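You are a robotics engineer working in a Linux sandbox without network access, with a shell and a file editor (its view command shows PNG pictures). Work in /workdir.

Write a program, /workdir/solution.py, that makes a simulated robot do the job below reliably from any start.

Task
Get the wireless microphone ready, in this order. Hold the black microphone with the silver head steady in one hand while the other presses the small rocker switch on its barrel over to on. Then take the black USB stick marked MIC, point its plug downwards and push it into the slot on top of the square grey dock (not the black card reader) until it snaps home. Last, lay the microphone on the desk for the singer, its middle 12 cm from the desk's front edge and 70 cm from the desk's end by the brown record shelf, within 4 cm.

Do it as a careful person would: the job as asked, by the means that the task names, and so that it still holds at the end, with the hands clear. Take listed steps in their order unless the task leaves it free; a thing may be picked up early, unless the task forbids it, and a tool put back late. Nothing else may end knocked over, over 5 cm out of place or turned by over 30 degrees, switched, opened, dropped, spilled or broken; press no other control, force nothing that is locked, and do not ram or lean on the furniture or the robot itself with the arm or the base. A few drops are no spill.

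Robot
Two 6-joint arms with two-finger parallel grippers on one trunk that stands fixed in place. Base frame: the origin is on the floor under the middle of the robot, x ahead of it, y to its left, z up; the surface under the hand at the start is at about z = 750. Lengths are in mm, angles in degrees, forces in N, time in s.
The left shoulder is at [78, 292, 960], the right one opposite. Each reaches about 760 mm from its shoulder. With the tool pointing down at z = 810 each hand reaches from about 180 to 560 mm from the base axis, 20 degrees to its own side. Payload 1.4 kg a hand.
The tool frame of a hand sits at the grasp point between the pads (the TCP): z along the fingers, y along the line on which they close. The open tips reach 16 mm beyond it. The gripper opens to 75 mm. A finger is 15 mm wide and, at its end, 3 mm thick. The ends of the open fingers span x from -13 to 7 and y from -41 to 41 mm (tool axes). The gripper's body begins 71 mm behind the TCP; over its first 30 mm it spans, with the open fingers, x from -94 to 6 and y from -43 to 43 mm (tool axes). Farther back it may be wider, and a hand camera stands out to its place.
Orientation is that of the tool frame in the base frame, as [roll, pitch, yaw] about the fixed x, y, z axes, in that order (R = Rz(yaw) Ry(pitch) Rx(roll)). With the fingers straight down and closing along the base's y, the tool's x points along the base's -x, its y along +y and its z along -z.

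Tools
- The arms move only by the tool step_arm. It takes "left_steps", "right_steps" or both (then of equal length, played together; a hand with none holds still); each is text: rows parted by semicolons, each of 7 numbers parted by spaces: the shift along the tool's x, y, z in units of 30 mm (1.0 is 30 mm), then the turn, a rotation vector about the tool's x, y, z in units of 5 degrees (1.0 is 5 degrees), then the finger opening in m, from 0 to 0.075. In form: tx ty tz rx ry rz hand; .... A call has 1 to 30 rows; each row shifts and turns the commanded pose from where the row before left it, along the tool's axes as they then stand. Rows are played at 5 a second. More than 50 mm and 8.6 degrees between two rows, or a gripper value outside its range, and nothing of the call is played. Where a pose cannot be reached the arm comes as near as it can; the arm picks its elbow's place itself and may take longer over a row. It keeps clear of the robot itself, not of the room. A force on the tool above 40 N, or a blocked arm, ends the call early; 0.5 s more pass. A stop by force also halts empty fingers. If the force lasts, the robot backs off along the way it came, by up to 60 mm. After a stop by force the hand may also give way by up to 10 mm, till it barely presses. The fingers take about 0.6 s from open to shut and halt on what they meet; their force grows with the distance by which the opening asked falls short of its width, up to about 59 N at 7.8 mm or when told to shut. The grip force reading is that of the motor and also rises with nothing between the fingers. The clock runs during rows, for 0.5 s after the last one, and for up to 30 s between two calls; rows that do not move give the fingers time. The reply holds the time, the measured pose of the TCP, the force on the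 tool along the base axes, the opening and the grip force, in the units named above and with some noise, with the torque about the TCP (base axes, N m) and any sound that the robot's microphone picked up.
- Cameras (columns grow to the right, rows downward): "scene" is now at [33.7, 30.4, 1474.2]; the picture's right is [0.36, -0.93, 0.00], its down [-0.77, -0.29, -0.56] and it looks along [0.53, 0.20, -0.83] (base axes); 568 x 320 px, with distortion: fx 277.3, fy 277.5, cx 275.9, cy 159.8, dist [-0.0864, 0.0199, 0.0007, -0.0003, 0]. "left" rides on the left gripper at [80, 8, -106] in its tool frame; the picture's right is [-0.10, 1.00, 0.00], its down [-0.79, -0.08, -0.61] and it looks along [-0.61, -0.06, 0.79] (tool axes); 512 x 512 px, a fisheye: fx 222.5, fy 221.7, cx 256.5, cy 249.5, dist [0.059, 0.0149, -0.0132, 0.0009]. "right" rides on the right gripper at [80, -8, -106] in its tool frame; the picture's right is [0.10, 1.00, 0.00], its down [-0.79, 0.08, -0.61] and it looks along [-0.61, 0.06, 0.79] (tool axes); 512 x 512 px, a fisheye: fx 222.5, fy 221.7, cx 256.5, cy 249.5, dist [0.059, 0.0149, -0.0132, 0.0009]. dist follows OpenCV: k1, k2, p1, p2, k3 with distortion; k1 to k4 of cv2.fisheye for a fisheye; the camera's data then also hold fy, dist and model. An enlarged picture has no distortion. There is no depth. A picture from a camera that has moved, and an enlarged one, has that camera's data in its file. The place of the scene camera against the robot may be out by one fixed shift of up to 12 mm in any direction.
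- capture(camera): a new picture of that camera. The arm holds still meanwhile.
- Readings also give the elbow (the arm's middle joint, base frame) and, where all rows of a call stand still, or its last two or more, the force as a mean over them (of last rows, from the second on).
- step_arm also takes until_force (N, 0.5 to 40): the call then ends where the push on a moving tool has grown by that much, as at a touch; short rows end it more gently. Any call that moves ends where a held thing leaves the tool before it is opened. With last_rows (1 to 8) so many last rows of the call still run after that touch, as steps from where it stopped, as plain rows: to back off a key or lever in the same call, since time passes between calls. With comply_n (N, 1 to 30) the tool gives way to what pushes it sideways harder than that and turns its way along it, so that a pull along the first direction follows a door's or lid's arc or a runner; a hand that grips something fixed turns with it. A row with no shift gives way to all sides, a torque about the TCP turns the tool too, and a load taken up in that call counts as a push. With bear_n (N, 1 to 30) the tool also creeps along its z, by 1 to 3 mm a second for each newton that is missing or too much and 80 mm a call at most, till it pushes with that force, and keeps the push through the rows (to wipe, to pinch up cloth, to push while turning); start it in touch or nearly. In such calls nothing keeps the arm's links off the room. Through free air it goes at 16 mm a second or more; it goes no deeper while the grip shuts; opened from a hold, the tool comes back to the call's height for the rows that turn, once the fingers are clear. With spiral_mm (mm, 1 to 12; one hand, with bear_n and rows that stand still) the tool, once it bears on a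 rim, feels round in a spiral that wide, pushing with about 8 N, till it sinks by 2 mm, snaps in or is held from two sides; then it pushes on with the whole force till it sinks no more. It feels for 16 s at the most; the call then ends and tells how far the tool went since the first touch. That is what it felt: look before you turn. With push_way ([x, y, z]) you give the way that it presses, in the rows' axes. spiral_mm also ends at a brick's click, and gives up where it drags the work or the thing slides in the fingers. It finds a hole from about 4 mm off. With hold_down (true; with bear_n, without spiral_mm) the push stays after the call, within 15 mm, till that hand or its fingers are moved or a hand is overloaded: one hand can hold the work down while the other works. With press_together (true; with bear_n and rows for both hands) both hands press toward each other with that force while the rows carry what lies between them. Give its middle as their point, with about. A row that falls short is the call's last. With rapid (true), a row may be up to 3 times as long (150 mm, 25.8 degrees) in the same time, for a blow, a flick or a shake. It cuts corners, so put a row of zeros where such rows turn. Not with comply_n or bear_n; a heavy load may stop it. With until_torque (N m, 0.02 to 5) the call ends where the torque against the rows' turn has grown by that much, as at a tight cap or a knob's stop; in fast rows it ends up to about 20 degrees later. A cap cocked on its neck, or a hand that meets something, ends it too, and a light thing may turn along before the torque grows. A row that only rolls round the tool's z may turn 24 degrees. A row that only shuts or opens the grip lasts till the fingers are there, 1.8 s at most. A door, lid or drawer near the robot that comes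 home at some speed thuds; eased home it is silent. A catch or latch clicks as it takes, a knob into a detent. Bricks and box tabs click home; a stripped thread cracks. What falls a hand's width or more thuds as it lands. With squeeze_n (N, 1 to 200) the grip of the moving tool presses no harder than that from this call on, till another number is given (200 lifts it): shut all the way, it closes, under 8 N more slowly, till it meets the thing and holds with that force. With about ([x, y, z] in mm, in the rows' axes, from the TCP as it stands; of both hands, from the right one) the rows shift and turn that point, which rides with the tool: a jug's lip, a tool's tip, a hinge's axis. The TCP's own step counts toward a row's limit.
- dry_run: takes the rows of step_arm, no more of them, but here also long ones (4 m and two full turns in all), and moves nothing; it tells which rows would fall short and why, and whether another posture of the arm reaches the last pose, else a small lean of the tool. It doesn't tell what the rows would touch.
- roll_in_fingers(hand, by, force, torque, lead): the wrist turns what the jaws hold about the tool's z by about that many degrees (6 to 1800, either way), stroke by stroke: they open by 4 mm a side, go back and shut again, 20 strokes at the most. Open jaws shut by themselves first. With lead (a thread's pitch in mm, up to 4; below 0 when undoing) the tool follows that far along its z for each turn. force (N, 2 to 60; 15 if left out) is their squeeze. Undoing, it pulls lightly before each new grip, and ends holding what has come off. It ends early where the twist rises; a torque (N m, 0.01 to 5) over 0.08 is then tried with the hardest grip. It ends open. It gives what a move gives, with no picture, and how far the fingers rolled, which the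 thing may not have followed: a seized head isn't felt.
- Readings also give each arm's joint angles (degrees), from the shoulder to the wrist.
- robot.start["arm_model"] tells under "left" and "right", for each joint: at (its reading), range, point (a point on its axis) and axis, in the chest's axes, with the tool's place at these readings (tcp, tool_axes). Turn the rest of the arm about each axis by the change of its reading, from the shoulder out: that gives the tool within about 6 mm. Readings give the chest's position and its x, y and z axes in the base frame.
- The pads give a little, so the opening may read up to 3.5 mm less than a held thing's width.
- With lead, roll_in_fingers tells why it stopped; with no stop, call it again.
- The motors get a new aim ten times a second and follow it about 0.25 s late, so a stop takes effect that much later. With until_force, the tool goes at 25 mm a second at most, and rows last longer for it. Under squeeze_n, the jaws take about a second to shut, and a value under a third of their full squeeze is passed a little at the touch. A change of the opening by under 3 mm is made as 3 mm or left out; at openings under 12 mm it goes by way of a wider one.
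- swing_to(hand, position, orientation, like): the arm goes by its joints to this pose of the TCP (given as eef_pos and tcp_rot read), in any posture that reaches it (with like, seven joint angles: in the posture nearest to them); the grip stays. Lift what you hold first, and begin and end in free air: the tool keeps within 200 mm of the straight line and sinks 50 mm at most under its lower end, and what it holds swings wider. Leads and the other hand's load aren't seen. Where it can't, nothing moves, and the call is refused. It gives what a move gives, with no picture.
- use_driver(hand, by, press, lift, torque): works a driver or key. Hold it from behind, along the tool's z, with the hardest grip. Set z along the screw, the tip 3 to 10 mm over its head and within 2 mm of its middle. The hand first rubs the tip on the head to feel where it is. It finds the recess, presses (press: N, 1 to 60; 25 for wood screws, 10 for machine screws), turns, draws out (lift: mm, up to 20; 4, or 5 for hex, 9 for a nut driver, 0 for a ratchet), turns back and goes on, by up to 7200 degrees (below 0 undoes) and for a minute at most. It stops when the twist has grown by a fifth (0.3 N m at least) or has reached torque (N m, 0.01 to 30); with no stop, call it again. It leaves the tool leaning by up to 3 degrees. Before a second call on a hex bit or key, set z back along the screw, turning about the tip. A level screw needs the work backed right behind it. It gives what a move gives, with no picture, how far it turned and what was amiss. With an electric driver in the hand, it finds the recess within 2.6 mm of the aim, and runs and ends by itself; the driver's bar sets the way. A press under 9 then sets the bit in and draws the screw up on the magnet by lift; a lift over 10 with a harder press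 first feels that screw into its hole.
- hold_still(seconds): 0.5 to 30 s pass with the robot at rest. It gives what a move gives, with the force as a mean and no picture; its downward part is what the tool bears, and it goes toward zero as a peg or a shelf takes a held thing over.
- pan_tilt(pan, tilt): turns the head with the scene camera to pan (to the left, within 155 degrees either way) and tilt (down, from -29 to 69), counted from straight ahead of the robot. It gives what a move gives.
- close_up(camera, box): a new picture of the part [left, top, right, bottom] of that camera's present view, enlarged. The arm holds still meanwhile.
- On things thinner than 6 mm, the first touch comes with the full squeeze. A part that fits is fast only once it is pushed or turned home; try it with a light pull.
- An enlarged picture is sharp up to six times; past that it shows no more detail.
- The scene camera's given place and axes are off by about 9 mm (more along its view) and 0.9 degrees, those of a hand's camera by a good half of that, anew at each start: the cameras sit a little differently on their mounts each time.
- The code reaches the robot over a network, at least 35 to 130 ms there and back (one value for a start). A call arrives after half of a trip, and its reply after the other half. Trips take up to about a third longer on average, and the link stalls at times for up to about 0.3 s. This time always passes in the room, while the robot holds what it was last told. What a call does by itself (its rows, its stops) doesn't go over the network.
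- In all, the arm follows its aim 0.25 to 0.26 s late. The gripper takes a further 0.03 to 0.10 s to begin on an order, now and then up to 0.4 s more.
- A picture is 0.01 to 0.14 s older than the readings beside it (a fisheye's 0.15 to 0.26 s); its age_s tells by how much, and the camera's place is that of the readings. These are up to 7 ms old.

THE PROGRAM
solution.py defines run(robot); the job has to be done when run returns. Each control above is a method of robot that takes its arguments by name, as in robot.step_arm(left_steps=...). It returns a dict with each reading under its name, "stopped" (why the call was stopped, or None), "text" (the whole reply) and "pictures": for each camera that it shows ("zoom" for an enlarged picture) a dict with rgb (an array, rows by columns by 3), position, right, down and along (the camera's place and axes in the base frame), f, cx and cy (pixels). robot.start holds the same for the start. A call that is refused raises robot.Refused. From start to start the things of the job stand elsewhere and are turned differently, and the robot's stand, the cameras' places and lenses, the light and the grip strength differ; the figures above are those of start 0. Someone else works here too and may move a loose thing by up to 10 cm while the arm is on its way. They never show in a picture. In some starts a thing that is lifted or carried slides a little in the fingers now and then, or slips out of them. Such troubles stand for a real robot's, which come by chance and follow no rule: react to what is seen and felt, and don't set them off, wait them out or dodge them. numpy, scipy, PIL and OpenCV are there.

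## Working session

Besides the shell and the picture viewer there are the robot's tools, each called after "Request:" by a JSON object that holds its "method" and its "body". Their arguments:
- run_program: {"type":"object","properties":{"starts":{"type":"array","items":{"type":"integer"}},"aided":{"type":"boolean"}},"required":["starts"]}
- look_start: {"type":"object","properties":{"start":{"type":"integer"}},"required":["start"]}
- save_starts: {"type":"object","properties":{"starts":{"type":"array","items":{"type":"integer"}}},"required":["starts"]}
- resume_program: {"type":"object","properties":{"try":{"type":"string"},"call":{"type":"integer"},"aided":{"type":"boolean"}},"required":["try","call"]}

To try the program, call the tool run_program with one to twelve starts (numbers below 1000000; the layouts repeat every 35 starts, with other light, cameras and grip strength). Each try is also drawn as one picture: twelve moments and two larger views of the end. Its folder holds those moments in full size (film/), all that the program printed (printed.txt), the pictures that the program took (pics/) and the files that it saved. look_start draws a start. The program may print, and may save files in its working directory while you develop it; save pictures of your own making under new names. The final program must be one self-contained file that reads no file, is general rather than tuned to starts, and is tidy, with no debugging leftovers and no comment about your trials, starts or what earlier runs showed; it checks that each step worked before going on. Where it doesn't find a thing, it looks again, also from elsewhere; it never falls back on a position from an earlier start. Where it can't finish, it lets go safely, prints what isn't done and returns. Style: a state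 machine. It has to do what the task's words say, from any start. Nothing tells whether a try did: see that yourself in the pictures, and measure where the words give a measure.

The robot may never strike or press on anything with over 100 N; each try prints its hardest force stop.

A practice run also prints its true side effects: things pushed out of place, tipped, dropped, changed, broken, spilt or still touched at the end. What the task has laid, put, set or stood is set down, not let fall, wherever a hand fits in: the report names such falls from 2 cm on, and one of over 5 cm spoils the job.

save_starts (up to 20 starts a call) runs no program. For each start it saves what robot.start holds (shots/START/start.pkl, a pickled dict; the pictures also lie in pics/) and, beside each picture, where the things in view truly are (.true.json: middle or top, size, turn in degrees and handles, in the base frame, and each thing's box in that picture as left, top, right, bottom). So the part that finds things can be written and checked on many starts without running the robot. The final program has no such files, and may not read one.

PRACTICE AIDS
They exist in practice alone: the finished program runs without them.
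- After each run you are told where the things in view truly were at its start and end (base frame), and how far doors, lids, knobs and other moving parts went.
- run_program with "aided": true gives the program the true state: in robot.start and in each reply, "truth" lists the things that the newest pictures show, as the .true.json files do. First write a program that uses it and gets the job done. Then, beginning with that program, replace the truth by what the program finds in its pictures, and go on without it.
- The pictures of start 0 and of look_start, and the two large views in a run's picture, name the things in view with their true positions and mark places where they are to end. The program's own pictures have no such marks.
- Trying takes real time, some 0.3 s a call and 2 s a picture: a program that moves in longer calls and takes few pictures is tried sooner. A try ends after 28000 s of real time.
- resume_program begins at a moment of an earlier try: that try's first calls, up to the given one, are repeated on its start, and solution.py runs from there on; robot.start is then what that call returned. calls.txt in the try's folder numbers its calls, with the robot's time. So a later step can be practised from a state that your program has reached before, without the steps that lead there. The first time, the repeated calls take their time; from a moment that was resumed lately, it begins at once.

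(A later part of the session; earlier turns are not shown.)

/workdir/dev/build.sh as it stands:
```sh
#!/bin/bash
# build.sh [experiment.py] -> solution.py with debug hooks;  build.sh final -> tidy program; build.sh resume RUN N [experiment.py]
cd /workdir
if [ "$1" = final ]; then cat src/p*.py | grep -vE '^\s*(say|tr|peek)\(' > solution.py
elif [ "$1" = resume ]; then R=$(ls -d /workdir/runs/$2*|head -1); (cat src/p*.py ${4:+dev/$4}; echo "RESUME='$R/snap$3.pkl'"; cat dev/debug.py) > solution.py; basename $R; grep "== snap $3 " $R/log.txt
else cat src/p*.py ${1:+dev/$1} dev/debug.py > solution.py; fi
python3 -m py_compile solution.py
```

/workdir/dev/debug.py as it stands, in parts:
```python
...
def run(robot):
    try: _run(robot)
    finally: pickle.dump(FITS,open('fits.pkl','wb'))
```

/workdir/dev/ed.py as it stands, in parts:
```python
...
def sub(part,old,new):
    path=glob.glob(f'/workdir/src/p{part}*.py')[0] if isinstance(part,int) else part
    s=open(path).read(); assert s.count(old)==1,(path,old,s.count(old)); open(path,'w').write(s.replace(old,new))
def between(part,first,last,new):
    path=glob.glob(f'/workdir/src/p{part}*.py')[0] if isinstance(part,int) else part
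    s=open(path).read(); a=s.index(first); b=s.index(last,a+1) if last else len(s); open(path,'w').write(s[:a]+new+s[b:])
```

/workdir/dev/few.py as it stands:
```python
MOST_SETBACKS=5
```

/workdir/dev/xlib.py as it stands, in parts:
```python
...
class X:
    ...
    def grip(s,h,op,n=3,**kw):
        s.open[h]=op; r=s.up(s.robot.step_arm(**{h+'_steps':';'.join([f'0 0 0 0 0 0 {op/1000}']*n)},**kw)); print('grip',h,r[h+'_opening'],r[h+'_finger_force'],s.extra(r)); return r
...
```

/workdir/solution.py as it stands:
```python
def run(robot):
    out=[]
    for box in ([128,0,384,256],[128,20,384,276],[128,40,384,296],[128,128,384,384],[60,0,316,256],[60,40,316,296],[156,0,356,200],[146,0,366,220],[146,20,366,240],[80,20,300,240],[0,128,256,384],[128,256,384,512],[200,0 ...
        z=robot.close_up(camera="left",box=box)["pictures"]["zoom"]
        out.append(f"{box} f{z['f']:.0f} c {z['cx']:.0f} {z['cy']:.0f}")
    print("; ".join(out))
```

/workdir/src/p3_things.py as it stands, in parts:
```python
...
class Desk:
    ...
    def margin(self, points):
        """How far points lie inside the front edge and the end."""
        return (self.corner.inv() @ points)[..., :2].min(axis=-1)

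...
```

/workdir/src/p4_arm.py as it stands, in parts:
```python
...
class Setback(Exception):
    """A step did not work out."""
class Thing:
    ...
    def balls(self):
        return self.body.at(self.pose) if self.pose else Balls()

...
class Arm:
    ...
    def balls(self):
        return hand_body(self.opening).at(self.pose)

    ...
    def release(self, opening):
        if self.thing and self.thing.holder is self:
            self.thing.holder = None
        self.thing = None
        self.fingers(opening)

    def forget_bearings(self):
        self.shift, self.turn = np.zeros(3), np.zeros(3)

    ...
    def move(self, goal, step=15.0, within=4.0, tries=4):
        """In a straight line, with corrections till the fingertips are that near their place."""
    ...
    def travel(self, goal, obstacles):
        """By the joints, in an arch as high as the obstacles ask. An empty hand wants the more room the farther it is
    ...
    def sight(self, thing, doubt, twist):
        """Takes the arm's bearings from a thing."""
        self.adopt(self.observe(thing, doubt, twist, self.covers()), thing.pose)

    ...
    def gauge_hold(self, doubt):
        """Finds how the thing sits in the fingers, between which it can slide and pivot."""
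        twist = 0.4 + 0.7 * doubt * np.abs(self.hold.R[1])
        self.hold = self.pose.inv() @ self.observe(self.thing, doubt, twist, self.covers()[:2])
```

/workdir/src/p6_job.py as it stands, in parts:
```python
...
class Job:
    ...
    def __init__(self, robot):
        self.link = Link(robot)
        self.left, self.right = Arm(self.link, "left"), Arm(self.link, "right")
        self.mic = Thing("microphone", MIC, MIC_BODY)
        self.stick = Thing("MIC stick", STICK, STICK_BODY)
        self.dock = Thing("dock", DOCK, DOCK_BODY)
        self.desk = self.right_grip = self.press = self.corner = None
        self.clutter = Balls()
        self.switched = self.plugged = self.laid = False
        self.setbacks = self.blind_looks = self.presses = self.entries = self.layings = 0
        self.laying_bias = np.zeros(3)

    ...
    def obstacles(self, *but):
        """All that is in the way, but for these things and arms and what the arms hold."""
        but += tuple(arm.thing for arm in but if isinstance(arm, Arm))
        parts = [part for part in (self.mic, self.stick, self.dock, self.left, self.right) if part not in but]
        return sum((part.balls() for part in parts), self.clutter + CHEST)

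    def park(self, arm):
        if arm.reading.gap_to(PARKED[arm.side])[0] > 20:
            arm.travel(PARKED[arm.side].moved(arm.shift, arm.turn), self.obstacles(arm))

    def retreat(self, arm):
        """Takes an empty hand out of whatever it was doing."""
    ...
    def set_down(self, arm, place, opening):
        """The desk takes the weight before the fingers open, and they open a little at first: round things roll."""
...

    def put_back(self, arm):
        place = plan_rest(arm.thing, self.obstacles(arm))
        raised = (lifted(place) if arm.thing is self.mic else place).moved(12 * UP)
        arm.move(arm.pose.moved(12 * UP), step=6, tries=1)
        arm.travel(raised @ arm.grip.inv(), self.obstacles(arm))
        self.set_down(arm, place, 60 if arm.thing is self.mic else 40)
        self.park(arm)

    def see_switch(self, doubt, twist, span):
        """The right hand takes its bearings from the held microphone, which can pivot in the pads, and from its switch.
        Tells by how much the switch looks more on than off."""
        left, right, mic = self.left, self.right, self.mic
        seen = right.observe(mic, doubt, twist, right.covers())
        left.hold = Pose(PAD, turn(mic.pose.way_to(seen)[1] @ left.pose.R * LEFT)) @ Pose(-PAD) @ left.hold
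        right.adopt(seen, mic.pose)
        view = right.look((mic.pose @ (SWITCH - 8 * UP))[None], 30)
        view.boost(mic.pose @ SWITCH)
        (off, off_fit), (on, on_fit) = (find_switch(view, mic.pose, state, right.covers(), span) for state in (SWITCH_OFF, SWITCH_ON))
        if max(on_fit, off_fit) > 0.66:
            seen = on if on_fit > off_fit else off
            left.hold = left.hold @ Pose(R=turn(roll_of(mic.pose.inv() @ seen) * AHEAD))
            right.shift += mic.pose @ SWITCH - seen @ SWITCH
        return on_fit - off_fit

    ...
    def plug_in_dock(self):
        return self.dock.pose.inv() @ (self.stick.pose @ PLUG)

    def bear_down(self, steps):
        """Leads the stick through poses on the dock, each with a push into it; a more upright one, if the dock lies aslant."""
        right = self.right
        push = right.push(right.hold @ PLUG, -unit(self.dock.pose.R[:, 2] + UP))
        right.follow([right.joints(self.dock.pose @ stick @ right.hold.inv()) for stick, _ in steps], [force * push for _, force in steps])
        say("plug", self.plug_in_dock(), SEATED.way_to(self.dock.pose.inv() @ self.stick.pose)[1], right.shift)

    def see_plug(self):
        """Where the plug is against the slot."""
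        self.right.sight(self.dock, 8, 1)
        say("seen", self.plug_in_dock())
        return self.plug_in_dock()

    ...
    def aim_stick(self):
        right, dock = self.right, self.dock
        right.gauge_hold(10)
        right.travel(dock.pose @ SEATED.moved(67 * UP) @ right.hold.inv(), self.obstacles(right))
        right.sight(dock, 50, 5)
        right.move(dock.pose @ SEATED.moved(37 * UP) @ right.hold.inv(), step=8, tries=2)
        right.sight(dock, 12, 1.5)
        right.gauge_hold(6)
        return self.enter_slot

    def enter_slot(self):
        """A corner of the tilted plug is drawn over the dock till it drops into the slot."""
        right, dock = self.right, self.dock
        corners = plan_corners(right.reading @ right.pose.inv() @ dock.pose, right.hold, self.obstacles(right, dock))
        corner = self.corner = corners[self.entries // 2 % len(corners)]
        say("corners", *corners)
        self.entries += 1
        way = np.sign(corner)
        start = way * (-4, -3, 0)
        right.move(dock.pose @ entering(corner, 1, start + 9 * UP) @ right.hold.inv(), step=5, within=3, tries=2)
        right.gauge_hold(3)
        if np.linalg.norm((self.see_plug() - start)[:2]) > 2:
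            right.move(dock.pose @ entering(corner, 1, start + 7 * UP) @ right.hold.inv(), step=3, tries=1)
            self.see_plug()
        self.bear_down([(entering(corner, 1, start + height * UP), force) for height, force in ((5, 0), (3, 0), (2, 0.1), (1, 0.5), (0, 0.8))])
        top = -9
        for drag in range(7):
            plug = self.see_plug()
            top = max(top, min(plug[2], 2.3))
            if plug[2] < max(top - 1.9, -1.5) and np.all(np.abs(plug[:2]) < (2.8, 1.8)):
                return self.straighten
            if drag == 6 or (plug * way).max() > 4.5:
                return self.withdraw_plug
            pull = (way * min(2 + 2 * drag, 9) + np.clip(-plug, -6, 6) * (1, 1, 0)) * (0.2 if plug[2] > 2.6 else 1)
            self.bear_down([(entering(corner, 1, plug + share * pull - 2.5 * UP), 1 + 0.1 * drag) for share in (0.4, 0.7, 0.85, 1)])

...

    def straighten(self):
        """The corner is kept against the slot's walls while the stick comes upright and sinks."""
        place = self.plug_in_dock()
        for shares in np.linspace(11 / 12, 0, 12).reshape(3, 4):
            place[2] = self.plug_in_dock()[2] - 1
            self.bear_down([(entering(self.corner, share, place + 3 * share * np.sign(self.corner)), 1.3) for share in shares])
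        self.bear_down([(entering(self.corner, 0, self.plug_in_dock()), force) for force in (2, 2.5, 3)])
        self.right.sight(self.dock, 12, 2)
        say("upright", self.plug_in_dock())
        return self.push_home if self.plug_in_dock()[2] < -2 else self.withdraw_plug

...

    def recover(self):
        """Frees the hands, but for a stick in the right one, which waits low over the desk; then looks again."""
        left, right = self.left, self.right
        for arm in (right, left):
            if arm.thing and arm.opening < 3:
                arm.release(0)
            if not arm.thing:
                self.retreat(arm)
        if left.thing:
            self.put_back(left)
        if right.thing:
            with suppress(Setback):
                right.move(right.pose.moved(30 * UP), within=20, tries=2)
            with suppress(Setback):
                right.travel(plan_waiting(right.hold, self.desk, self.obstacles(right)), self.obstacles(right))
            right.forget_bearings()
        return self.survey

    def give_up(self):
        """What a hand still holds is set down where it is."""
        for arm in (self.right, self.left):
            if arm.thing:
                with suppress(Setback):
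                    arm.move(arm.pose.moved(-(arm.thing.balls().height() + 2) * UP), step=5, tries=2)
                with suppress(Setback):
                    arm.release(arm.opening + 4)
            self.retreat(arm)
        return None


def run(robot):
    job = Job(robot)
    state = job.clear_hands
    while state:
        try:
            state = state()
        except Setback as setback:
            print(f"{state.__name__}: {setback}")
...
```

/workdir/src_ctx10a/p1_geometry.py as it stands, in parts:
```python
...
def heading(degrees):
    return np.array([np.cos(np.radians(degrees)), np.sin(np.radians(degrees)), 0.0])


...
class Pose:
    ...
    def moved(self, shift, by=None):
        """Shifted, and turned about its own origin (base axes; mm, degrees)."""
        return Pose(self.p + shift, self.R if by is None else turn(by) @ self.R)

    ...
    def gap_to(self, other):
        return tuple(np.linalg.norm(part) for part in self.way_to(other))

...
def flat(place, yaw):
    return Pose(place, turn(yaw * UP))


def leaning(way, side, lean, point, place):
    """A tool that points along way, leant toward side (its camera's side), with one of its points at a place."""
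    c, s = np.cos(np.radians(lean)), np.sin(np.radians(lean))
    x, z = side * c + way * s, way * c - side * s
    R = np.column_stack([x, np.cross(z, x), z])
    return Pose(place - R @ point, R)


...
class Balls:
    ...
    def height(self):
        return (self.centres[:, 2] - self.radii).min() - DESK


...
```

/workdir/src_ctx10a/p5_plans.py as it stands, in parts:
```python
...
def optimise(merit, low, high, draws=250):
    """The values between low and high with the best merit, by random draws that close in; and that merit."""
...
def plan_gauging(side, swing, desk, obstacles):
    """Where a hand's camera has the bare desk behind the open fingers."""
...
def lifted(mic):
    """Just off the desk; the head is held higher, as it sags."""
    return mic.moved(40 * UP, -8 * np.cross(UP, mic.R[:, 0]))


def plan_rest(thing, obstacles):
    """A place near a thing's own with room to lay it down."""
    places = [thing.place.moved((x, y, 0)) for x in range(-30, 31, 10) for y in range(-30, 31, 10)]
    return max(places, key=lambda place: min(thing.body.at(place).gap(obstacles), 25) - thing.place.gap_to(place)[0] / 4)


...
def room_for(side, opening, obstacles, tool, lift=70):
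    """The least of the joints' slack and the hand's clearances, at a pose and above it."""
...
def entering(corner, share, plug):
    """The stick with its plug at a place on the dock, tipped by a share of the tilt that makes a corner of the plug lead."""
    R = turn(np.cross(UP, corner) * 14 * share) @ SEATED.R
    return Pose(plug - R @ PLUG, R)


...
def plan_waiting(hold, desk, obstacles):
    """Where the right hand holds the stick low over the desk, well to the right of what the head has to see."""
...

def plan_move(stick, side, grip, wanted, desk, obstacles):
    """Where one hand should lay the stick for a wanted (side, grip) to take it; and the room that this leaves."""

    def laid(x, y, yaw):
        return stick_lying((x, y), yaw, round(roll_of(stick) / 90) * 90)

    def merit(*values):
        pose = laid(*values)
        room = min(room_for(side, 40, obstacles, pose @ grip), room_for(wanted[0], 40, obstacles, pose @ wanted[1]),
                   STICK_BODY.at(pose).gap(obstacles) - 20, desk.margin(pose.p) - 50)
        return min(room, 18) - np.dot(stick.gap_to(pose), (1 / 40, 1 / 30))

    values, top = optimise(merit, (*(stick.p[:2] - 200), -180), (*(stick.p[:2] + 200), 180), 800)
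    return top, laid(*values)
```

```bash
cd /workdir && cat src/p1* src/p3*
```

```text
from contextlib import suppress

import cv2
import numpy as np
from scipy.spatial.distance import cdist
from scipy.spatial.transform import Rotation

DESK = 750.0
AHEAD, LEFT, UP = np.eye(3)


# ---------------------------------------------------------------- geometry

def unit(v):
    return v / np.linalg.norm(v, axis=-1, keepdims=True)


def heading(degrees):
    return np.array([np.cos(np.radians(degrees)), np.sin(np.radians(degrees)), 0.0])


def bearing(v):
    return np.degrees(np.arctan2(v[1], v[0]))


def turn(vector):
    return Rotation.from_rotvec(vector, degrees=True).as_matrix()


class Pose:
    """A rigid transform: place p (mm) and axes R (columns)."""

    def __init__(self, p=(0, 0, 0), R=np.eye(3)):
        self.p, self.R = np.array(p, float), np.array(R, float)

    def __matmul__(self, other):
        if isinstance(other, Pose):
            return Pose(self.p + self.R @ other.p, self.R @ other.R)
        return np.asarray(other, float) @ self.R.T + self.p

    def inv(self):
        return Pose(-self.R.T @ self.p, self.R.T)

    def moved(self, shift, by=None):
        """Shifted, and turned about its own origin (base axes; mm, degrees)."""
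        return Pose(self.p + shift, self.R if by is None else turn(by) @ self.R)

    def way_to(self, other):
        """The shift and turn that lead to the other pose."""
        return other.p - self.p, Rotation.from_matrix(other.R @ self.R.T).as_rotvec(degrees=True)

    def gap_to(self, other):
        return tuple(np.linalg.norm(part) for part in self.way_to(other))

    def line_to(self, other, mm=30.0, degrees=6.0):
        """Even steps that end at the other pose."""
        shift, by = self.way_to(other)
        count = int(max(np.linalg.norm(shift) / mm, np.linalg.norm(by) / degrees)) + 1
        return [self.moved(shift * k / count, by * k / count) for k in range(1, count + 1)]


def flat(place, yaw):
    return Pose(place, turn(yaw * UP))


def leaning(way, side, lean, point, place):
    """A tool that points along way, leant toward side (its camera's side), with one of its points at a place."""
    c, s = np.cos(np.radians(lean)), np.sin(np.radians(lean))
    x, z = side * c + way * s, way * c - side * s
    R = np.column_stack([x, np.cross(z, x), z])
    return Pose(place - R @ point, R)


# ---------------------------------------------------------------- the arms' build

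SHOULDERS = {"left": np.array([60.0, 300.0, 960.0]), "right": np.array([60.0, -300.0, 960.0])}
JOINT_LOW, JOINT_HIGH = np.array([-148, -88, 12, -88, -88, -118]), np.array([173, 118, 175, 88, 88, 118])
UPPER_ARM, FOREARM, FOREARM_BEND, WRIST_LINK = 264.0, np.hypot(245, 60), np.arctan2(60, 245), 74.1
STIFFNESS = np.array([80, 80, 80, 10, 10, 10]) * 1000 * np.radians(1) ** 2  # N mm for each square degree
FRICTION = np.array([0.12, 0.75, 0.25, 0.2, 0.2, 0.3])  # degrees that a joint trails before it moves
WRIST = np.array([-44.0, 0.0, -166.3])
LENS = np.array([80.0, 0.0, -106.0])
TIP, FINGER_END, HEEL = np.array([[5.8, 0.0, 16.0], [1.3, 0.0, 16.0], [-5.5, 0.0, 16.0]])


def joints_for(side, tool):
    """Joint angles for a tool pose, or None out of reach."""
    x, z, wrist = tool.R[:, 0], tool.R[:, 2], tool @ WRIST - SHOULDERS[side]
    out = heading(bearing(wrist))
    across = np.array([-out[1], out[0], 0.0])
    pitch = np.arctan2(z[2], z @ out)
    far, high = wrist @ out - 20 - WRIST_LINK * np.cos(pitch), wrist[2] - WRIST_LINK * np.sin(pitch)
    span = np.hypot(far, high)
    if not 60 < span < UPPER_ARM + FOREARM:
        return None
    upper = np.arctan2(high, far) + np.arccos((UPPER_ARM ** 2 + span ** 2 - FOREARM ** 2) / (2 * UPPER_ARM * span))
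    elbow = np.arccos((span ** 2 - UPPER_ARM ** 2 - FOREARM ** 2) / (2 * UPPER_ARM * FOREARM)) + FOREARM_BEND
    bend = (upper - elbow - pitch + np.pi) % (2 * np.pi) - np.pi
    roll = np.arctan2(x @ across, tool.R[:, 1] @ across)
    return np.degrees([np.arctan2(out[1], out[0]), np.pi / 2 - upper, elbow, bend, np.arcsin(z @ across), roll])


def tool_at(side, joints):
    """The tool pose for joint angles."""
    swing, lift, elbow, bend, yaw, roll = joints
    pose = flat(SHOULDERS[side], swing) @ Pose(20 * AHEAD, turn(lift * LEFT))
    pose = pose @ Pose(UPPER_ARM * UP, turn(elbow * LEFT)) @ Pose((-60, 0, 245), turn(bend * LEFT))
    return pose @ Pose(WRIST_LINK * UP, turn(-yaw * AHEAD) @ turn(roll * UP)) @ Pose(-WRIST)


def levers(side, joints, point):
    """How far a point of the tool goes for a degree of each joint."""
    place = tool_at(side, joints) @ point
    return np.array([(tool_at(side, joints + nudge) @ point - place) / 0.01 for nudge in 0.01 * np.eye(6)])


def slack(side, *tools):
    """How many degrees the nearest joint stays from its end in these poses, with 3 mm of spare reach as one degree."""
    least = 90.0
    for tool in tools:
        joints = joints_for(side, tool)
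        if joints is None:
            return -90.0
        spare = (UPPER_ARM + FOREARM) * (1 - np.cos((np.radians(joints[2]) - FOREARM_BEND) / 2))
        least = min(least, (joints - JOINT_LOW).min(), (JOINT_HIGH - joints).min(), spare / 3)
    return least


class Balls:
    """A body as a set of spheres, for clearances."""

    def __init__(self, centres=np.zeros((0, 3)), radii=np.zeros(0)):
        self.centres, self.radii = centres, radii

    @staticmethod
    def along(*chains):
        """From chains (first ball, last ball, count), each ball as x, y, z, radius."""
        rows = np.vstack([np.linspace(first, last, count) for first, last, count in chains])
        return Balls(rows[:, :3], rows[:, 3])

    def at(self, pose):
        return Balls(pose @ self.centres, self.radii)

    def __add__(self, other):
        return Balls(np.vstack([self.centres, other.centres]), np.append(self.radii, other.radii))

    def gap(self, other):
        return (cdist(self.centres, other.centres) - self.radii[:, None] - other.radii).min(initial=999.0)

    def height(self):
        return (self.centres[:, 2] - self.radii).min() - DESK


CHEST = Balls.along(*[((x, -350, 845, 50), (x, 350, 845, 50), 24) for x in (70, 130)],
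                    *[((60, y, 900, 75), (60, y, 980, 75), 3) for y in (-300, 300)])  # the plate and the arms' feet on it


def hand_body(opening):
    """The gripper with its camera and wrist, without the last 25 mm of the fingers."""
    chains = [((-44, 0, -105, 42), (-44, 0, -150, 34), 3), ((-44, 0, -180, 52), (-44, 0, -200, 52), 2),
              ((-10, 0, -115, 7), (70, 0, -115, 7), 8), ((88, -8, -116, 18), (88, 8, -116, 18), 2)]
    for sign in (-1, 1):
        near, far = sign * (opening / 2 + 4), sign * (opening / 2 + 13)
        chains += [((-4, near, -10, 5), (-7, far, -66, 14), 6), ((-26, near, -10, 5), (-68, far, -64, 13), 7),
                   ((-7, far, -70, 14), (-82, far, -70, 14), 6), ((-7, sign * 31, -80, 14), (-82, sign * 31, -80, 14), 6)]
    return Balls.along(*chains)


# ---------------------------------------------------------------- the things

def lathe(*profile):
    """Points of a round body about the x axis, from (x, radius) pairs."""
    return np.array([(x, *r * heading(a)[:2]) for x, r in profile for a in range(0, 360, 10)])


def printed(corners, height, tone):
    return np.array([(x, y, height) for x, y in corners]), lambda points: UP, tone


def oblong(left, right, low, high):
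    return [(left, low), (right, low), (right, high), (left, high)]


def arc(x, half_x, half_y, first, last):
    return [(x + half_x * heading(a)[0], half_y * heading(a)[1]) for a in np.linspace(first, last, 17)]


# The microphone: x runs to its head, z to its switch.
MIC = Shape([(lathe((-97.5, 12.5), (-96.8, 14), (-95, 14.6), (5, 16.6)), BLACK), (lathe((4, 16.6), (44, 20.7)), BLACK),
             (lathe((44, 22.4), (48.5, 25.6), (81, 25.6), (98, 16), (101.5, 8)), None)],
            [(lathe((44, 21)), lambda points: unit(points * [0, 1, 1]), BY_BLACK)] * 2)
MIC_BODY = Balls.along(((-84, 0, 0, 16), (40, 0, 0, 21), 10), ((62, 0, 0, 26), (74, 0, 0, 26), 2))
SWITCH = np.array([-21.5, 0.0, 19.0])
PRESS_POINT = np.array([-17.0, -1.0, 22.0])
MIC_WEIGHT, MIC_BALANCE = 2.1, 15 * AHEAD


def rocker(angle):
    """The switch as it stands out of the barrel, with its I and O."""

    def on_top(corners):
        return Pose((-21.5, 0, 15.8), turn(angle * LEFT)) @ [(x, y, 5.2) for x, y in corners]

    foot = [(x, y, 16.2) for x, y in oblong(-29.3, -13.7, -4.1, 4.1)]
    marks = (oblong(2.4, 5.4, -0.28, 0.28), LIGHT), (arc(-4, 1.5, 1.5, 0, 339), LIGHT), (arc(-4, 0.8, 0.8, 0, 339), DARK)
    return Shape([(np.vstack([on_top(oblong(-7.7, 7.7, -3.8, 3.8)), foot]), EITHER)],
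                 [(on_top(line), lambda points: UP, tone) for line, tone in marks] * 2)


SWITCH_OFF, SWITCH_ON = rocker(-10), rocker(10)

# The stick: x runs to its plug, z out of its label.
LETTER_M = [(5.5, 4.6), (3.7, 4.6), (3.7, -3.1), (1.7, 4.6), (0.2, 4.6), (-1.9, -3.1), (-1.9, 4.6), (-3.6, 4.6),
            (-3.6, -4.6), (-0.9, -4.6), (0.9, 2.1), (2.8, -4.6), (5.5, -4.6)]
LETTER_C = arc(-13, -4.75, 4.85, 32, 328) + arc(-13, -2.6, 3.05, 328, 32)
STICK_CASE, STICK_PLUG = rounded_box([-27, -9.5, -4.5], [15, 9.5, 4.5], 1.5), rounded_box([14, -6, -2.25], [27, 6, 2.25])
STICK = Shape([(STICK_CASE, DARK), (STICK_PLUG, EITHER)],
              [printed(letter, 4.6, LIGHT) for letter in (LETTER_M, oblong(-7.25, -5.35, -4.6, 4.6), LETTER_C)])
STICK_CLOSE = Shape([(STICK_CASE, EITHER), (STICK_PLUG, EITHER)], STICK.marks)
STICK_BODY = Balls.along(((-20, 0, 0, 10), (20, 0, 0, 10), 5))

# The dock: its origin is the slot, y runs to its back, away from the words "label to back".
SLOT = [printed(oblong(-6.4, 6.4, -2.6, 2.6), 0, DARK)]
WORDS = [printed(oblong(left, right, -23.1, -19.5), 0, LIGHT) for left, right in ((-19.4, -5.3), (-2.7, 2.8), (5.3, 19.2))]
DOCK = Shape([(rounded_box([-35, -35, -27.5], [35, 35, 0], 5.7), EITHER)], SLOT * 4 + WORDS * 2)
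SEAMS = [(flat((0, 0, 0), yaw) @ [(35, y, z) for y, z in oblong(-29, 29, -19.8, -18.4)], lambda points, yaw=yaw: heading(yaw), DARK)
         for yaw in (0, 90, 180, 270)]
DOCK_CLOSE = Shape(DOCK.solids, SLOT * 4 + WORDS + SEAMS)
DOCK_BODY = Balls.along(*[((-23, y, -13, 14), (23, y, -13, 14), 4) for y in (-23, -8, 8, 23)])


def mic_lying(place, yaw, roll=0.0):
    return flat((place[0], place[1], DESK + 21.5), yaw) @ Pose(R=turn(-4 * LEFT) @ turn(roll * AHEAD))


def stick_lying(place, yaw, roll=0):
    return flat((place[0], place[1], DESK + (9.5 if roll % 180 else 4.5)), yaw) @ Pose(R=turn(roll * AHEAD))


def roll_of(pose):
    return np.degrees(np.arctan2(pose.R[2, 1], pose.R[2, 2]))


def patch(view, pose, left, right, low, high, height):
    """The colours on an oblong of a thing."""
    x, y = np.meshgrid(np.linspace(left, right, 24), np.linspace(low, high, 8))
    points = np.stack([x, y, np.full_like(x, height)], axis=-1)
    return view.sample(view.rgb, view.project(pose @ points)).reshape(-1, 3).astype(float)


def find_switch(view, mic, state, covers, span):
    """The microphone, slid and rolled (by up to span) to where its switch is seen; and how well that fits."""
    guesses = [mic @ Pose(R=turn(roll * AHEAD)) for roll in range(-span, span + 1, 8)]
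    guesses = [guess for guess in guesses if guess.R[:, 2] @ unit(view.eye - guess @ SWITCH) > 0.25
               and view.shows(view.project(guess @ SWITCH), 50)]
    fits = [refine(view, state, start, guess, (4, 1, 1, 4, 0.3, 0.3), covers, reaches=(0.7, 0.5, 0.3))
            for guess in guesses for start in search(view, state, [guess], 4, covers, grain=0.2)]
    return max(fits, key=lambda fit: fit[1], default=(mic, 0.0))


def find_mic(view, place):
    """Only a black barrel with a lighter head counts."""
    guesses = [mic_lying(view.at_height(place, DESK + 21.5), yaw) for yaw in range(0, 360, 8)]
    mic, score = recognise(view, MIC, guesses, (20, 20, 20, 0.1, 1.5, 4), 70)
    mic = Pose(view.at_height(mic.p, DESK + 21.5), mic.R)
    barrel, head = (np.percentile(patch(view, mic, *span, -8, 8, 0), share) for span, share in (((-90, 30), 80), ((58, 88), 50)))
    return mic, score if barrel < min(0.8 * head, 0.45 * np.percentile(view.grey, 70)) else 0.0


def find_stick(view, place):
    """Only a black stick counts. It shows the right label, or that faces away and its outline fits all the better."""
    best, score = None, 0.0
    for roll in (0, 180, 90, -90):
        guesses = [stick_lying(place, yaw, roll) for yaw in range(0, 360, 10)]
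        stick, fit = recognise(view, STICK, guesses, (20, 20, 15, 1, 1, 5), 18) if abs(roll) != 90 else \
            recognise(view, STICK, guesses, (20, 15, 20, 1, 5, 1), 18)
        fit -= 0.12 if roll else 0
        top = patch(view, flat(stick.p, bearing(stick.R[:, 0])), -24, 12, -3, 3, guesses[0].p[2] - DESK).max(axis=1)
        lettered = np.ptp(np.percentile(top, [15, 85])) > 0.2 * np.median(view.grey)
        if np.percentile(top, 15) < 0.42 * np.median(view.grey) and lettered == (roll == 0) and fit > score:
            best, score = stick_lying(view.at_height(stick.p, guesses[0].p[2]), bearing(stick.R[:, 0]), roll), fit
        if score > 0.75:
            break
    return best, score


def find_dock(view, place):
    """Only a box with words beside its slot counts, and not a black one."""
    tilts = [np.zeros(3)] + [18 * heading(way) for way in range(0, 360, 60)]
    guesses = [flat(view.at_height(place, DESK + 18) + 11 * UP, yaw).moved(0, by) for yaw in range(0, 360, 10) for by in tilts]
    starts = search(view, DOCK, guesses, 45, keep=3, grain=1.0)
    fits = [locate(view, DOCK, Pose(view.at_height(start.p, DESK + 32), start.R), (1.5, 1.5, 8, 10, 10, 4), 3, tries=20)
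            for start in starts]
    dock, score = max(fits, key=lambda fit: fit[1])
    black = np.median(patch(view, dock, -20, 20, 6, 26, 0)) < 0.25 * np.percentile(view.grey, 70)
    height = DESK + 27.5 * dock.R[2, 2] + 33 * np.abs(dock.R[2, :2]).sum()
    return Pose(view.at_height(dock.p, height), dock.R), 0.0 if black else score


# ---------------------------------------------------------------- the desk, from the head's camera

def disc(mm, cell):
    return cv2.getStructuringElement(cv2.MORPH_ELLIPSE, (int(mm / cell) | 1,) * 2)


class Desk:
    """The desk's top as seen from above: its corner by the shelf, and what is dark on it."""

    CELL = 3.0

    def __init__(self, view, corner=None):
        x, y = np.meshgrid(np.arange(100, 1300, self.CELL), np.arange(-700, 800, self.CELL), indexing="ij")
        self.grid = np.stack([x, y, np.full_like(x, DESK)], axis=-1)
        uv = view.project(self.grid)
        shown = view.shows(uv)
        self.corner = corner or self.find_corner(np.log(view.sample(view.grey, uv) + 25), shown)
        light = view.sample(view.rgb, uv).max(axis=2).astype(np.float32)
        bare = cv2.blur(cv2.morphologyEx(light, cv2.MORPH_CLOSE, np.ones((41, 41))), (9, 9))
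        self.on_top = shown & (self.margin(self.grid) > 4)
        self.darkness = np.clip(1 - light / np.maximum(bare, 1), 0, 1) * self.on_top
        self.black = (light < 0.33 * np.percentile(light[self.on_top], 70)) & self.on_top

    def find_corner(self, level, shown):
        """The corner's frame: x runs along the front edge away from the shelf's end, y into the desk."""
        slope = np.stack(np.gradient(cv2.GaussianBlur(level, (0, 0), 1.2)), axis=-1)
        strong = shown & (np.hypot(slope[..., 0], slope[..., 1]) > 0.02)
        places, slope = self.grid[strong][:, :2], slope[strong]

        def brightest_step(angles, chosen):
            lines = []
            for angle in angles:
                normal = heading(angle)[:2]
                rise = slope[chosen] @ normal
                rise = np.clip(rise, 0, 0.2) * (rise > 0.95 * np.hypot(*slope[chosen].T))
                votes = np.convolve(np.bincount((places[chosen] @ normal + 2000).astype(int), rise, 4000), np.hanning(11), "same")
                lines.append((votes.max(), angle, votes.argmax() - 1999.5))
            return max(lines)[1:]

        inward, front = brightest_step(np.arange(-80, 10, 0.5), np.hypot(*places.T) < 1000)
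        depth = places @ heading(inward)[:2] - front
        along, end = brightest_step(np.arange(-3, 3.1, 0.5) + inward - 90, (depth > 10) & (depth < 350))
        corner = np.linalg.solve([heading(inward)[:2], heading(along)[:2]], [front, end])
        return flat((*corner, DESK), inward - 90)

    def margin(self, points):
        """How far points lie inside the front edge and the end."""
        return (self.corner.inv() @ points)[..., :2].min(axis=-1)

    def spots(self, length, width, count, last, grey=False):
        """The places within reach that look most like a black or grey oblong of that size. The pose in which it was
        last seen, if there is one, and the places near that come first."""
        near = np.s_[40:250, 60:410]
        grid, darkness = self.grid[near], self.darkness[near]
        likeness = np.exp(-((darkness - 0.6) / 0.2) ** 2) if grey else np.minimum(darkness, 0.6)
        u, v = np.mgrid[-40:41, -40:41] * self.CELL
        merit = np.zeros_like(likeness)
        for c, s, _ in map(heading, range(0, 180, 12)):
            beyond = np.maximum(np.abs(u * c + v * s) - length / 2, np.abs(v * c - u * s) - width / 2)
            body, ring = beyond < 0, (beyond > 4) & (beyond < 10 + width / 3)
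            merit = np.maximum(merit, cv2.filter2D(likeness, -1, np.float32(body / body.sum() - ring / ring.sum())))
        merit *= self.on_top[near]
        if last:
            yield last.p
            merit *= np.exp(-np.linalg.norm(grid - last.p, axis=-1) / 400)
        for _ in range(count):
            place = grid.reshape(-1, 3)[merit.argmax()]
            yield place
            merit[np.linalg.norm(grid - place, axis=-1) < length * 0.6] = 0

    def clutter(self, known):
        """Black things other than the known ones, as balls; wide ones count as taller."""
        found = Balls()
        for width, radius, stride in ((24, 13, 4), (130, 38, 10)):
            core = cv2.erode(cv2.morphologyEx(self.black.astype(np.uint8), cv2.MORPH_OPEN, disc(width, self.CELL)),
                             disc(1.5 * radius, self.CELL))
            centres = self.grid[::stride, ::stride][core[::stride, ::stride] > 0] + radius * UP
            centres = centres[(cdist(centres, known.centres) - known.radii).min(axis=1) > 16]
            found += Balls(centres, np.full(len(centres), radius))
        return found
```

```bash
cd /workdir && cat dev/ed.py && cat dev/debug.py && cat dev/brief.sh && cat dev/few.py
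```

```text
import glob
def sub(part,old,new):
    path=glob.glob(f'/workdir/src/p{part}*.py')[0] if isinstance(part,int) else part
    s=open(path).read(); assert s.count(old)==1,(path,old,s.count(old)); open(path,'w').write(s.replace(old,new))
def between(part,first,last,new):
    path=glob.glob(f'/workdir/src/p{part}*.py')[0] if isinstance(part,int) else part
    s=open(path).read(); a=s.index(first); b=s.index(last,a+1) if last else len(s); open(path,'w').write(s[:a]+new+s[b:])


# ================================================================ debug hooks (dev only)
import pickle, time
np.set_printoptions(precision=1, suppress=True, linewidth=200)
FITS, SHEET = [], []
def _name(shape): return {id(S.solids[0]):n for S,n in ((MIC,'mic'),(STICK,'stick'),(STICK_CLOSE,'stick'),(DOCK,'dock'),(SWITCH_OFF,'off'),(SWITCH_ON,'on'))}.get(id(shape.solids[0]),'other')
def _pic(v): return dict(rgb=v.rgb,position=v.eye,right=v.axes[0],down=v.axes[1],along=v.axes[2],f=v.focal[0],cx=v.centre[0],cy=v.centre[1])
def note(view,shape,pose,score,guess=None,covers=(),spread=None,radius=None):
    im=(255*(view.rgb[:,:,::-1]/255.)**0.7).astype(np.uint8)
    for u in view.project(pose@shape.edges(view,pose,4.0,covers)[0]):
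        if view.shows(u): im[int(round(u[1])),int(round(u[0]))]=(0,0,255)
    cv2.putText(im,f'{len(FITS)} {_name(shape)} {score:.2f} t{LINK[0].readings["t"]:.0f}',(4,20),0,0.7,(255,255,0),2)
    cv2.imwrite(f'fit{len(FITS):02d}.png',im)
    g=guess or pose
    FITS.append(dict(name=_name(shape),pic=_pic(view),pose=(pose.p,pose.R),guess=(g.p,g.R),covers=list(covers),spread=spread,radius=radius,score=score,t=LINK[0].readings['t'],readings={k:v for k,v in LINK[0].readings.items() if k not in('pictures','truth','arm_model')}))
    if guess is not None: LOG.write(f'   fit {len(FITS)-1} {_name(shape)} {score:.2f} {guess.way_to(pose)[0]} {guess.way_to(pose)[1]}\n')
LOG=open('log.txt','w',buffering=1); LINK=[None]
_locate,_find_switch=locate,find_switch
def locate(view,shape,guess,spread,radius,covers=(),**k):
    pose,score=_locate(view,shape,guess,spread,radius,covers,**k)
    if view.rgb.shape[0]==512: note(view,shape,pose,score,guess,covers,spread,radius)
    return pose,score
def find_switch(view,mic,state,covers,span):
    r=_find_switch(view,mic,state,covers,span); note(view,state,*r,mic); return r
_call=Link.call
def _logged(self,control,**a):
    LINK[0]=self; r=_call(self,control,**a); self.count=getattr(self,'count',0)+1
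    if 'truth' in r: self.truth={**getattr(self,'truth',{}),**{t['name']:t for t in r['truth']}}
    seen=self.__dict__.setdefault('seen',{})
    for t in r.get('truth',()):
        if t['name'] in('wireless microphone','microphone receiver','usb dock') and np.linalg.norm(np.array(t['centre'])-seen.get(t['name'],0))>(4 if t['name']=='usb dock' else 8):
            seen[t['name']]=np.array(t['centre']); LOG.write(f"   T {t['name'].split()[-1]} {[int(x) for x in t['centre']]} yaw {t['yaw']} tilt {t.get('tilt')}\n")
    if 'left_eef_pos' in r and control!='hold_still':
        std=('eef_pos','tcp_rot','ft_force','moment','_opening','finger_force','joint angles','elbow','chest','head pan','joints allow','mean force')
        extra=[l for l in r['text'].split('\n') if not any(k in l[:30] for k in std) and not l.startswith('t:')]
        h='left' if 'left_steps' in a else 'right'; o={k:v for k,v in a.items() if 'steps' not in k}
        LOG.write(f"{self.count} {r['t']:.1f} {h[0]} n{a.get(h+'_steps','').count(';')+1} {o or ''} {r[h+'_eef_pos']} {r[h+'_tcp_rot']} F{r[h+'_ft_force']} o{r[h+'_opening']}/{r[h+'_finger_force']} {extra or ''}\n")
    return r
Link.call=_logged
def tr(job,tag,cam='left'):
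    link=job.link
    if 'truth' not in link.robot.start: return
    link.call('capture',camera=cam); t=link.truth; m,s=t['wireless microphone'],t.get('microphone switch'); a=s['axis']; p=job.mic.pose
    say(tag,'true',m['centre'],'tilt',m['tilt'],'roll',round(np.degrees(np.arcsin(a[2]/np.linalg.norm(a)))),'yaw',round(bearing(a))-90,'sw',s['centre'],s['now'],'| believed',p.p,'pitch',round(np.degrees(np.arcsin(p.R[2,0]))),'roll',round(roll_of(p)),'yaw',round(bearing(p.R[:,0])),'sw',p@SWITCH)
peek=note
def say(*a): LOG.write('# '+' '.join(str(x) for x in a)+'\n')
_G=globals(); SNAPS=[0]
class _P(pickle.Pickler):
    def persistent_id(self,o):
        if o is self.robot: return 'robot'
        if isinstance(o,(type,Shape,Balls)):
            for k,v in _G.items():
                if v is o and k[0]!='_' and k not in('Rotation',): return k
class _U(pickle.Unpickler):
    def persistent_load(self,k): return self.robot if k=='robot' else _G[k]
def _wrap(name):
    f=getattr(Job,name)
    def g(self):
        if not (RESUME and SNAPS[0]==0):
            with open(f'snap{SNAPS[0]}.pkl','wb') as fh: p=_P(fh); p.robot=self.link.robot; p.dump((self,name))
        LOG.write(f'== snap {SNAPS[0]} {name} call {getattr(self.link,"count",0)} t {self.link.readings["t"]}\n'); SNAPS[0]+=1
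        try: return f(self)
        except Setback as e: LOG.write(f'!! {name}: {e}\n'); raise
    g.__name__=name; setattr(Job,name,g)
RESUME=globals().get('RESUME')
if 'Job' in _G:
    _names=[n for n in Job.__dict__ if n[0]!='_']
    for _n in _names[_names.index('clear_hands'):]:
        if Job.__dict__[_n].__code__.co_argcount==1: _wrap(_n)
    if RESUME:
        def _init(self,robot):
            with open(RESUME,'rb') as fh: u=_U(fh); u.robot=robot; job,name=u.load()
            self.__dict__.update(job.__dict__); self.link.readings=robot.start if 'left_eef_pos' in robot.start else self.link.readings; LINK[0]=self.link
            self.clear_hands=lambda: (self.__dict__.pop('clear_hands'),getattr(self,globals().get('GOTO') or name))[1]
        Job.__init__=_init
_run=run
def run(robot):
    try: _run(robot)
    finally: pickle.dump(FITS,open('fits.pkl','wb'))
#!/bin/bash
# brief.sh RUN: states with their weakest fits, setbacks and key notes
cd /workdir; for R in $(ls -d runs/$1*); do echo "--- $R"; python3 - $R <<'PY'
import sys,re
out=[];cur=None
for l in open(sys.argv[1]+'/log.txt'):
    l=re.sub(r'\s+',' ',l.strip()).replace('[ ','[').replace(' ]',']')
    if l.startswith('=='):
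        w=l.split(); out.append(f'\n{w[2]}:{w[3]}@{w[5]}')
    elif l.startswith('fit'):
        w=l.split(); out.append(f' {w[1]}{w[2][:2]}{w[3][1:]}')
    elif l.startswith('!!'): out.append(' '+l[:150])
    elif l.startswith(('# insertion','# move','# miss','# upright','# pressed')): out.append(' <'+l[2:75]+'>')
    elif l.startswith('# find'): out.append(' f'+l.split(']')[1].split()[0])
print(''.join(out).replace('\n',' | '))
PY
done
MOST_SETBACKS=5
```

```bash
cd /workdir/dev && cat > /tmp/ed1.py <<'EOF'
from ed import *
sub(6,'''        right, dock = self.right, self.dock
        right.gauge_hold(10)
        right.travel(dock.pose''','''        right, dock = self.right, self.dock
        right.travel(plan_gauging("right", 0, self.desk, self.obstacles(right)), self.obstacles(right))
        right.gauge_hold(10)
        right.travel(dock.pose''')
between(6,'        top = -9\n','    def straighten','''        top, last = -9, 99
        for drag in range(7):
            plug = self.see_plug()
            sinking, last = 2.6 < plug[2] < last - 0.7, plug[2]
            top = max(top, 2.3 if sinking else plug[2])
            if plug[2] < max(top - 1.9, -1.5) and np.all(np.abs(plug[:2]) < (2.8, 1.8)):
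                return self.straighten
            if drag == 6 or (plug * way).max() > 4.5:
                return self.withdraw_plug
            pull = (way * min(2 + 2 * drag, 9) + np.clip(-plug, -6, 6) * (1, 1, 0)) * (0.2 if sinking else 1)
            self.bear_down([(entering(corner, 1, plug + share * pull - 2.5 * UP), 1 + 0.1 * drag) for share in (0.4, 0.7, 0.85, 1)])

    def withdraw_plug(self):
        right = self.right
        right.move(right.pose.moved(-(12 - self.plug_in_dock()[2]) * self.stick.pose.R[:, 0]), step=3, tries=3)
        if self.entries % 6 == 0:
            raise Setback("the plug does not go into the slot")
        right.sight(self.dock, 15, 2)
        if self.entries % 2:
            return self.enter_slot
        right.move(right.pose.moved(30 * UP), within=10)
        return self.aim_stick

''')
between(6,'    def put_back(self, arm):','    def see_switch','''    def put_back(self, arm):
        place = plan_rest(arm.thing, self.obstacles(arm))
        raised = (lifted(place) if arm.thing is self.mic else place).moved(12 * UP)
        arm.move(arm.pose.moved(12 * UP), step=6, tries=1)
        arm.travel(raised @ arm.grip.inv(), self.obstacles(arm))
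        self.set_down(arm, place, 60 if arm.thing is self.mic else 40)
        self.park(arm)

    def put_stick_down(self):
        """From the grip on its tail: the plug meets the desk first, and the stick pivots flat."""
        right, stick = self.right, self.stick
        tool = plan_putting_down(stick.place, right.hold, self.desk, self.obstacles(right))
        right.travel(tool.moved(35 * UP), self.obstacles(right))
        right.grip = right.hold
        self.set_down(right, tool @ right.hold, 40)
        right.forget_bearings()
        self.park(right)

''')
between(6,'    def recover(self):','def run(robot)','''    def recover(self):
        """Frees the hands and looks again. A stick in the right hand first waits low over the desk; the next time it
        is put down, to be taken anew."""
        left, right = self.left, self.right
        for arm in (right, left):
            if arm.thing and arm.opening < 3:
                arm.release(0)
            if not arm.thing:
                self.retreat(arm)
        if left.thing:
            self.put_back(left)
        if right.thing:
            self.waiting = not self.waiting and self.setbacks <= MOST_SETBACKS
            with suppress(Setback):
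                right.move(right.pose.moved(30 * UP), within=20, tries=2)
            if self.waiting:
                right.travel(plan_waiting(right.hold, self.desk, self.obstacles(right)), self.obstacles(right))
                right.forget_bearings()
            else:
                self.put_stick_down()
        return self.survey

    def give_up(self):
        """What the hands still hold is put back, or else set down where it is."""
        with suppress(Setback):
            self.recover()
        for arm in (self.right, self.left):
            if arm.thing:
                with suppress(Setback):
                    arm.move(arm.pose.moved(-(arm.thing.balls().height() + 2) * UP), step=5, tries=2)
                with suppress(Setback):
                    arm.release(arm.opening + 4)
            self.retreat(arm)
        return None


''')
sub(6,'self.switched = self.plugged = self.laid = False','self.switched = self.waiting = self.plugged = self.laid = False')
sub(5,'def plan_move(stick','''def plan_putting_down(near, hold, desk, obstacles):
    """The right hand, leant as far as the desk lets it, with the plug or its fingers on the desk."""

    def tool(x, y, yaw):
        pose = leaning(-UP, heading(yaw), -38, HEEL, np.array([x, y, DESK]))
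        return pose.moved(max(0.0, DESK - 4 - (pose @ hold @ PLUG)[2]) * UP)

    def merit(*values):
        pose = tool(*values)
        stick = pose @ hold
        room = min(room_for("right", 40, obstacles, pose), STICK_BODY.at(stick).gap(obstacles) - 20, desk.margin(stick.p) - 50)
        return min(room, 10) - near.gap_to(stick)[0] / 40

    return tool(*optimise(merit, (260, -350, -90), (520, 50, 150), 500)[0])


def plan_move(stick''')
EOF
PYTHONPATH=. python3 /tmp/ed1.py && cd .. && dev/build.sh few.py
```

```text
(no output)
```

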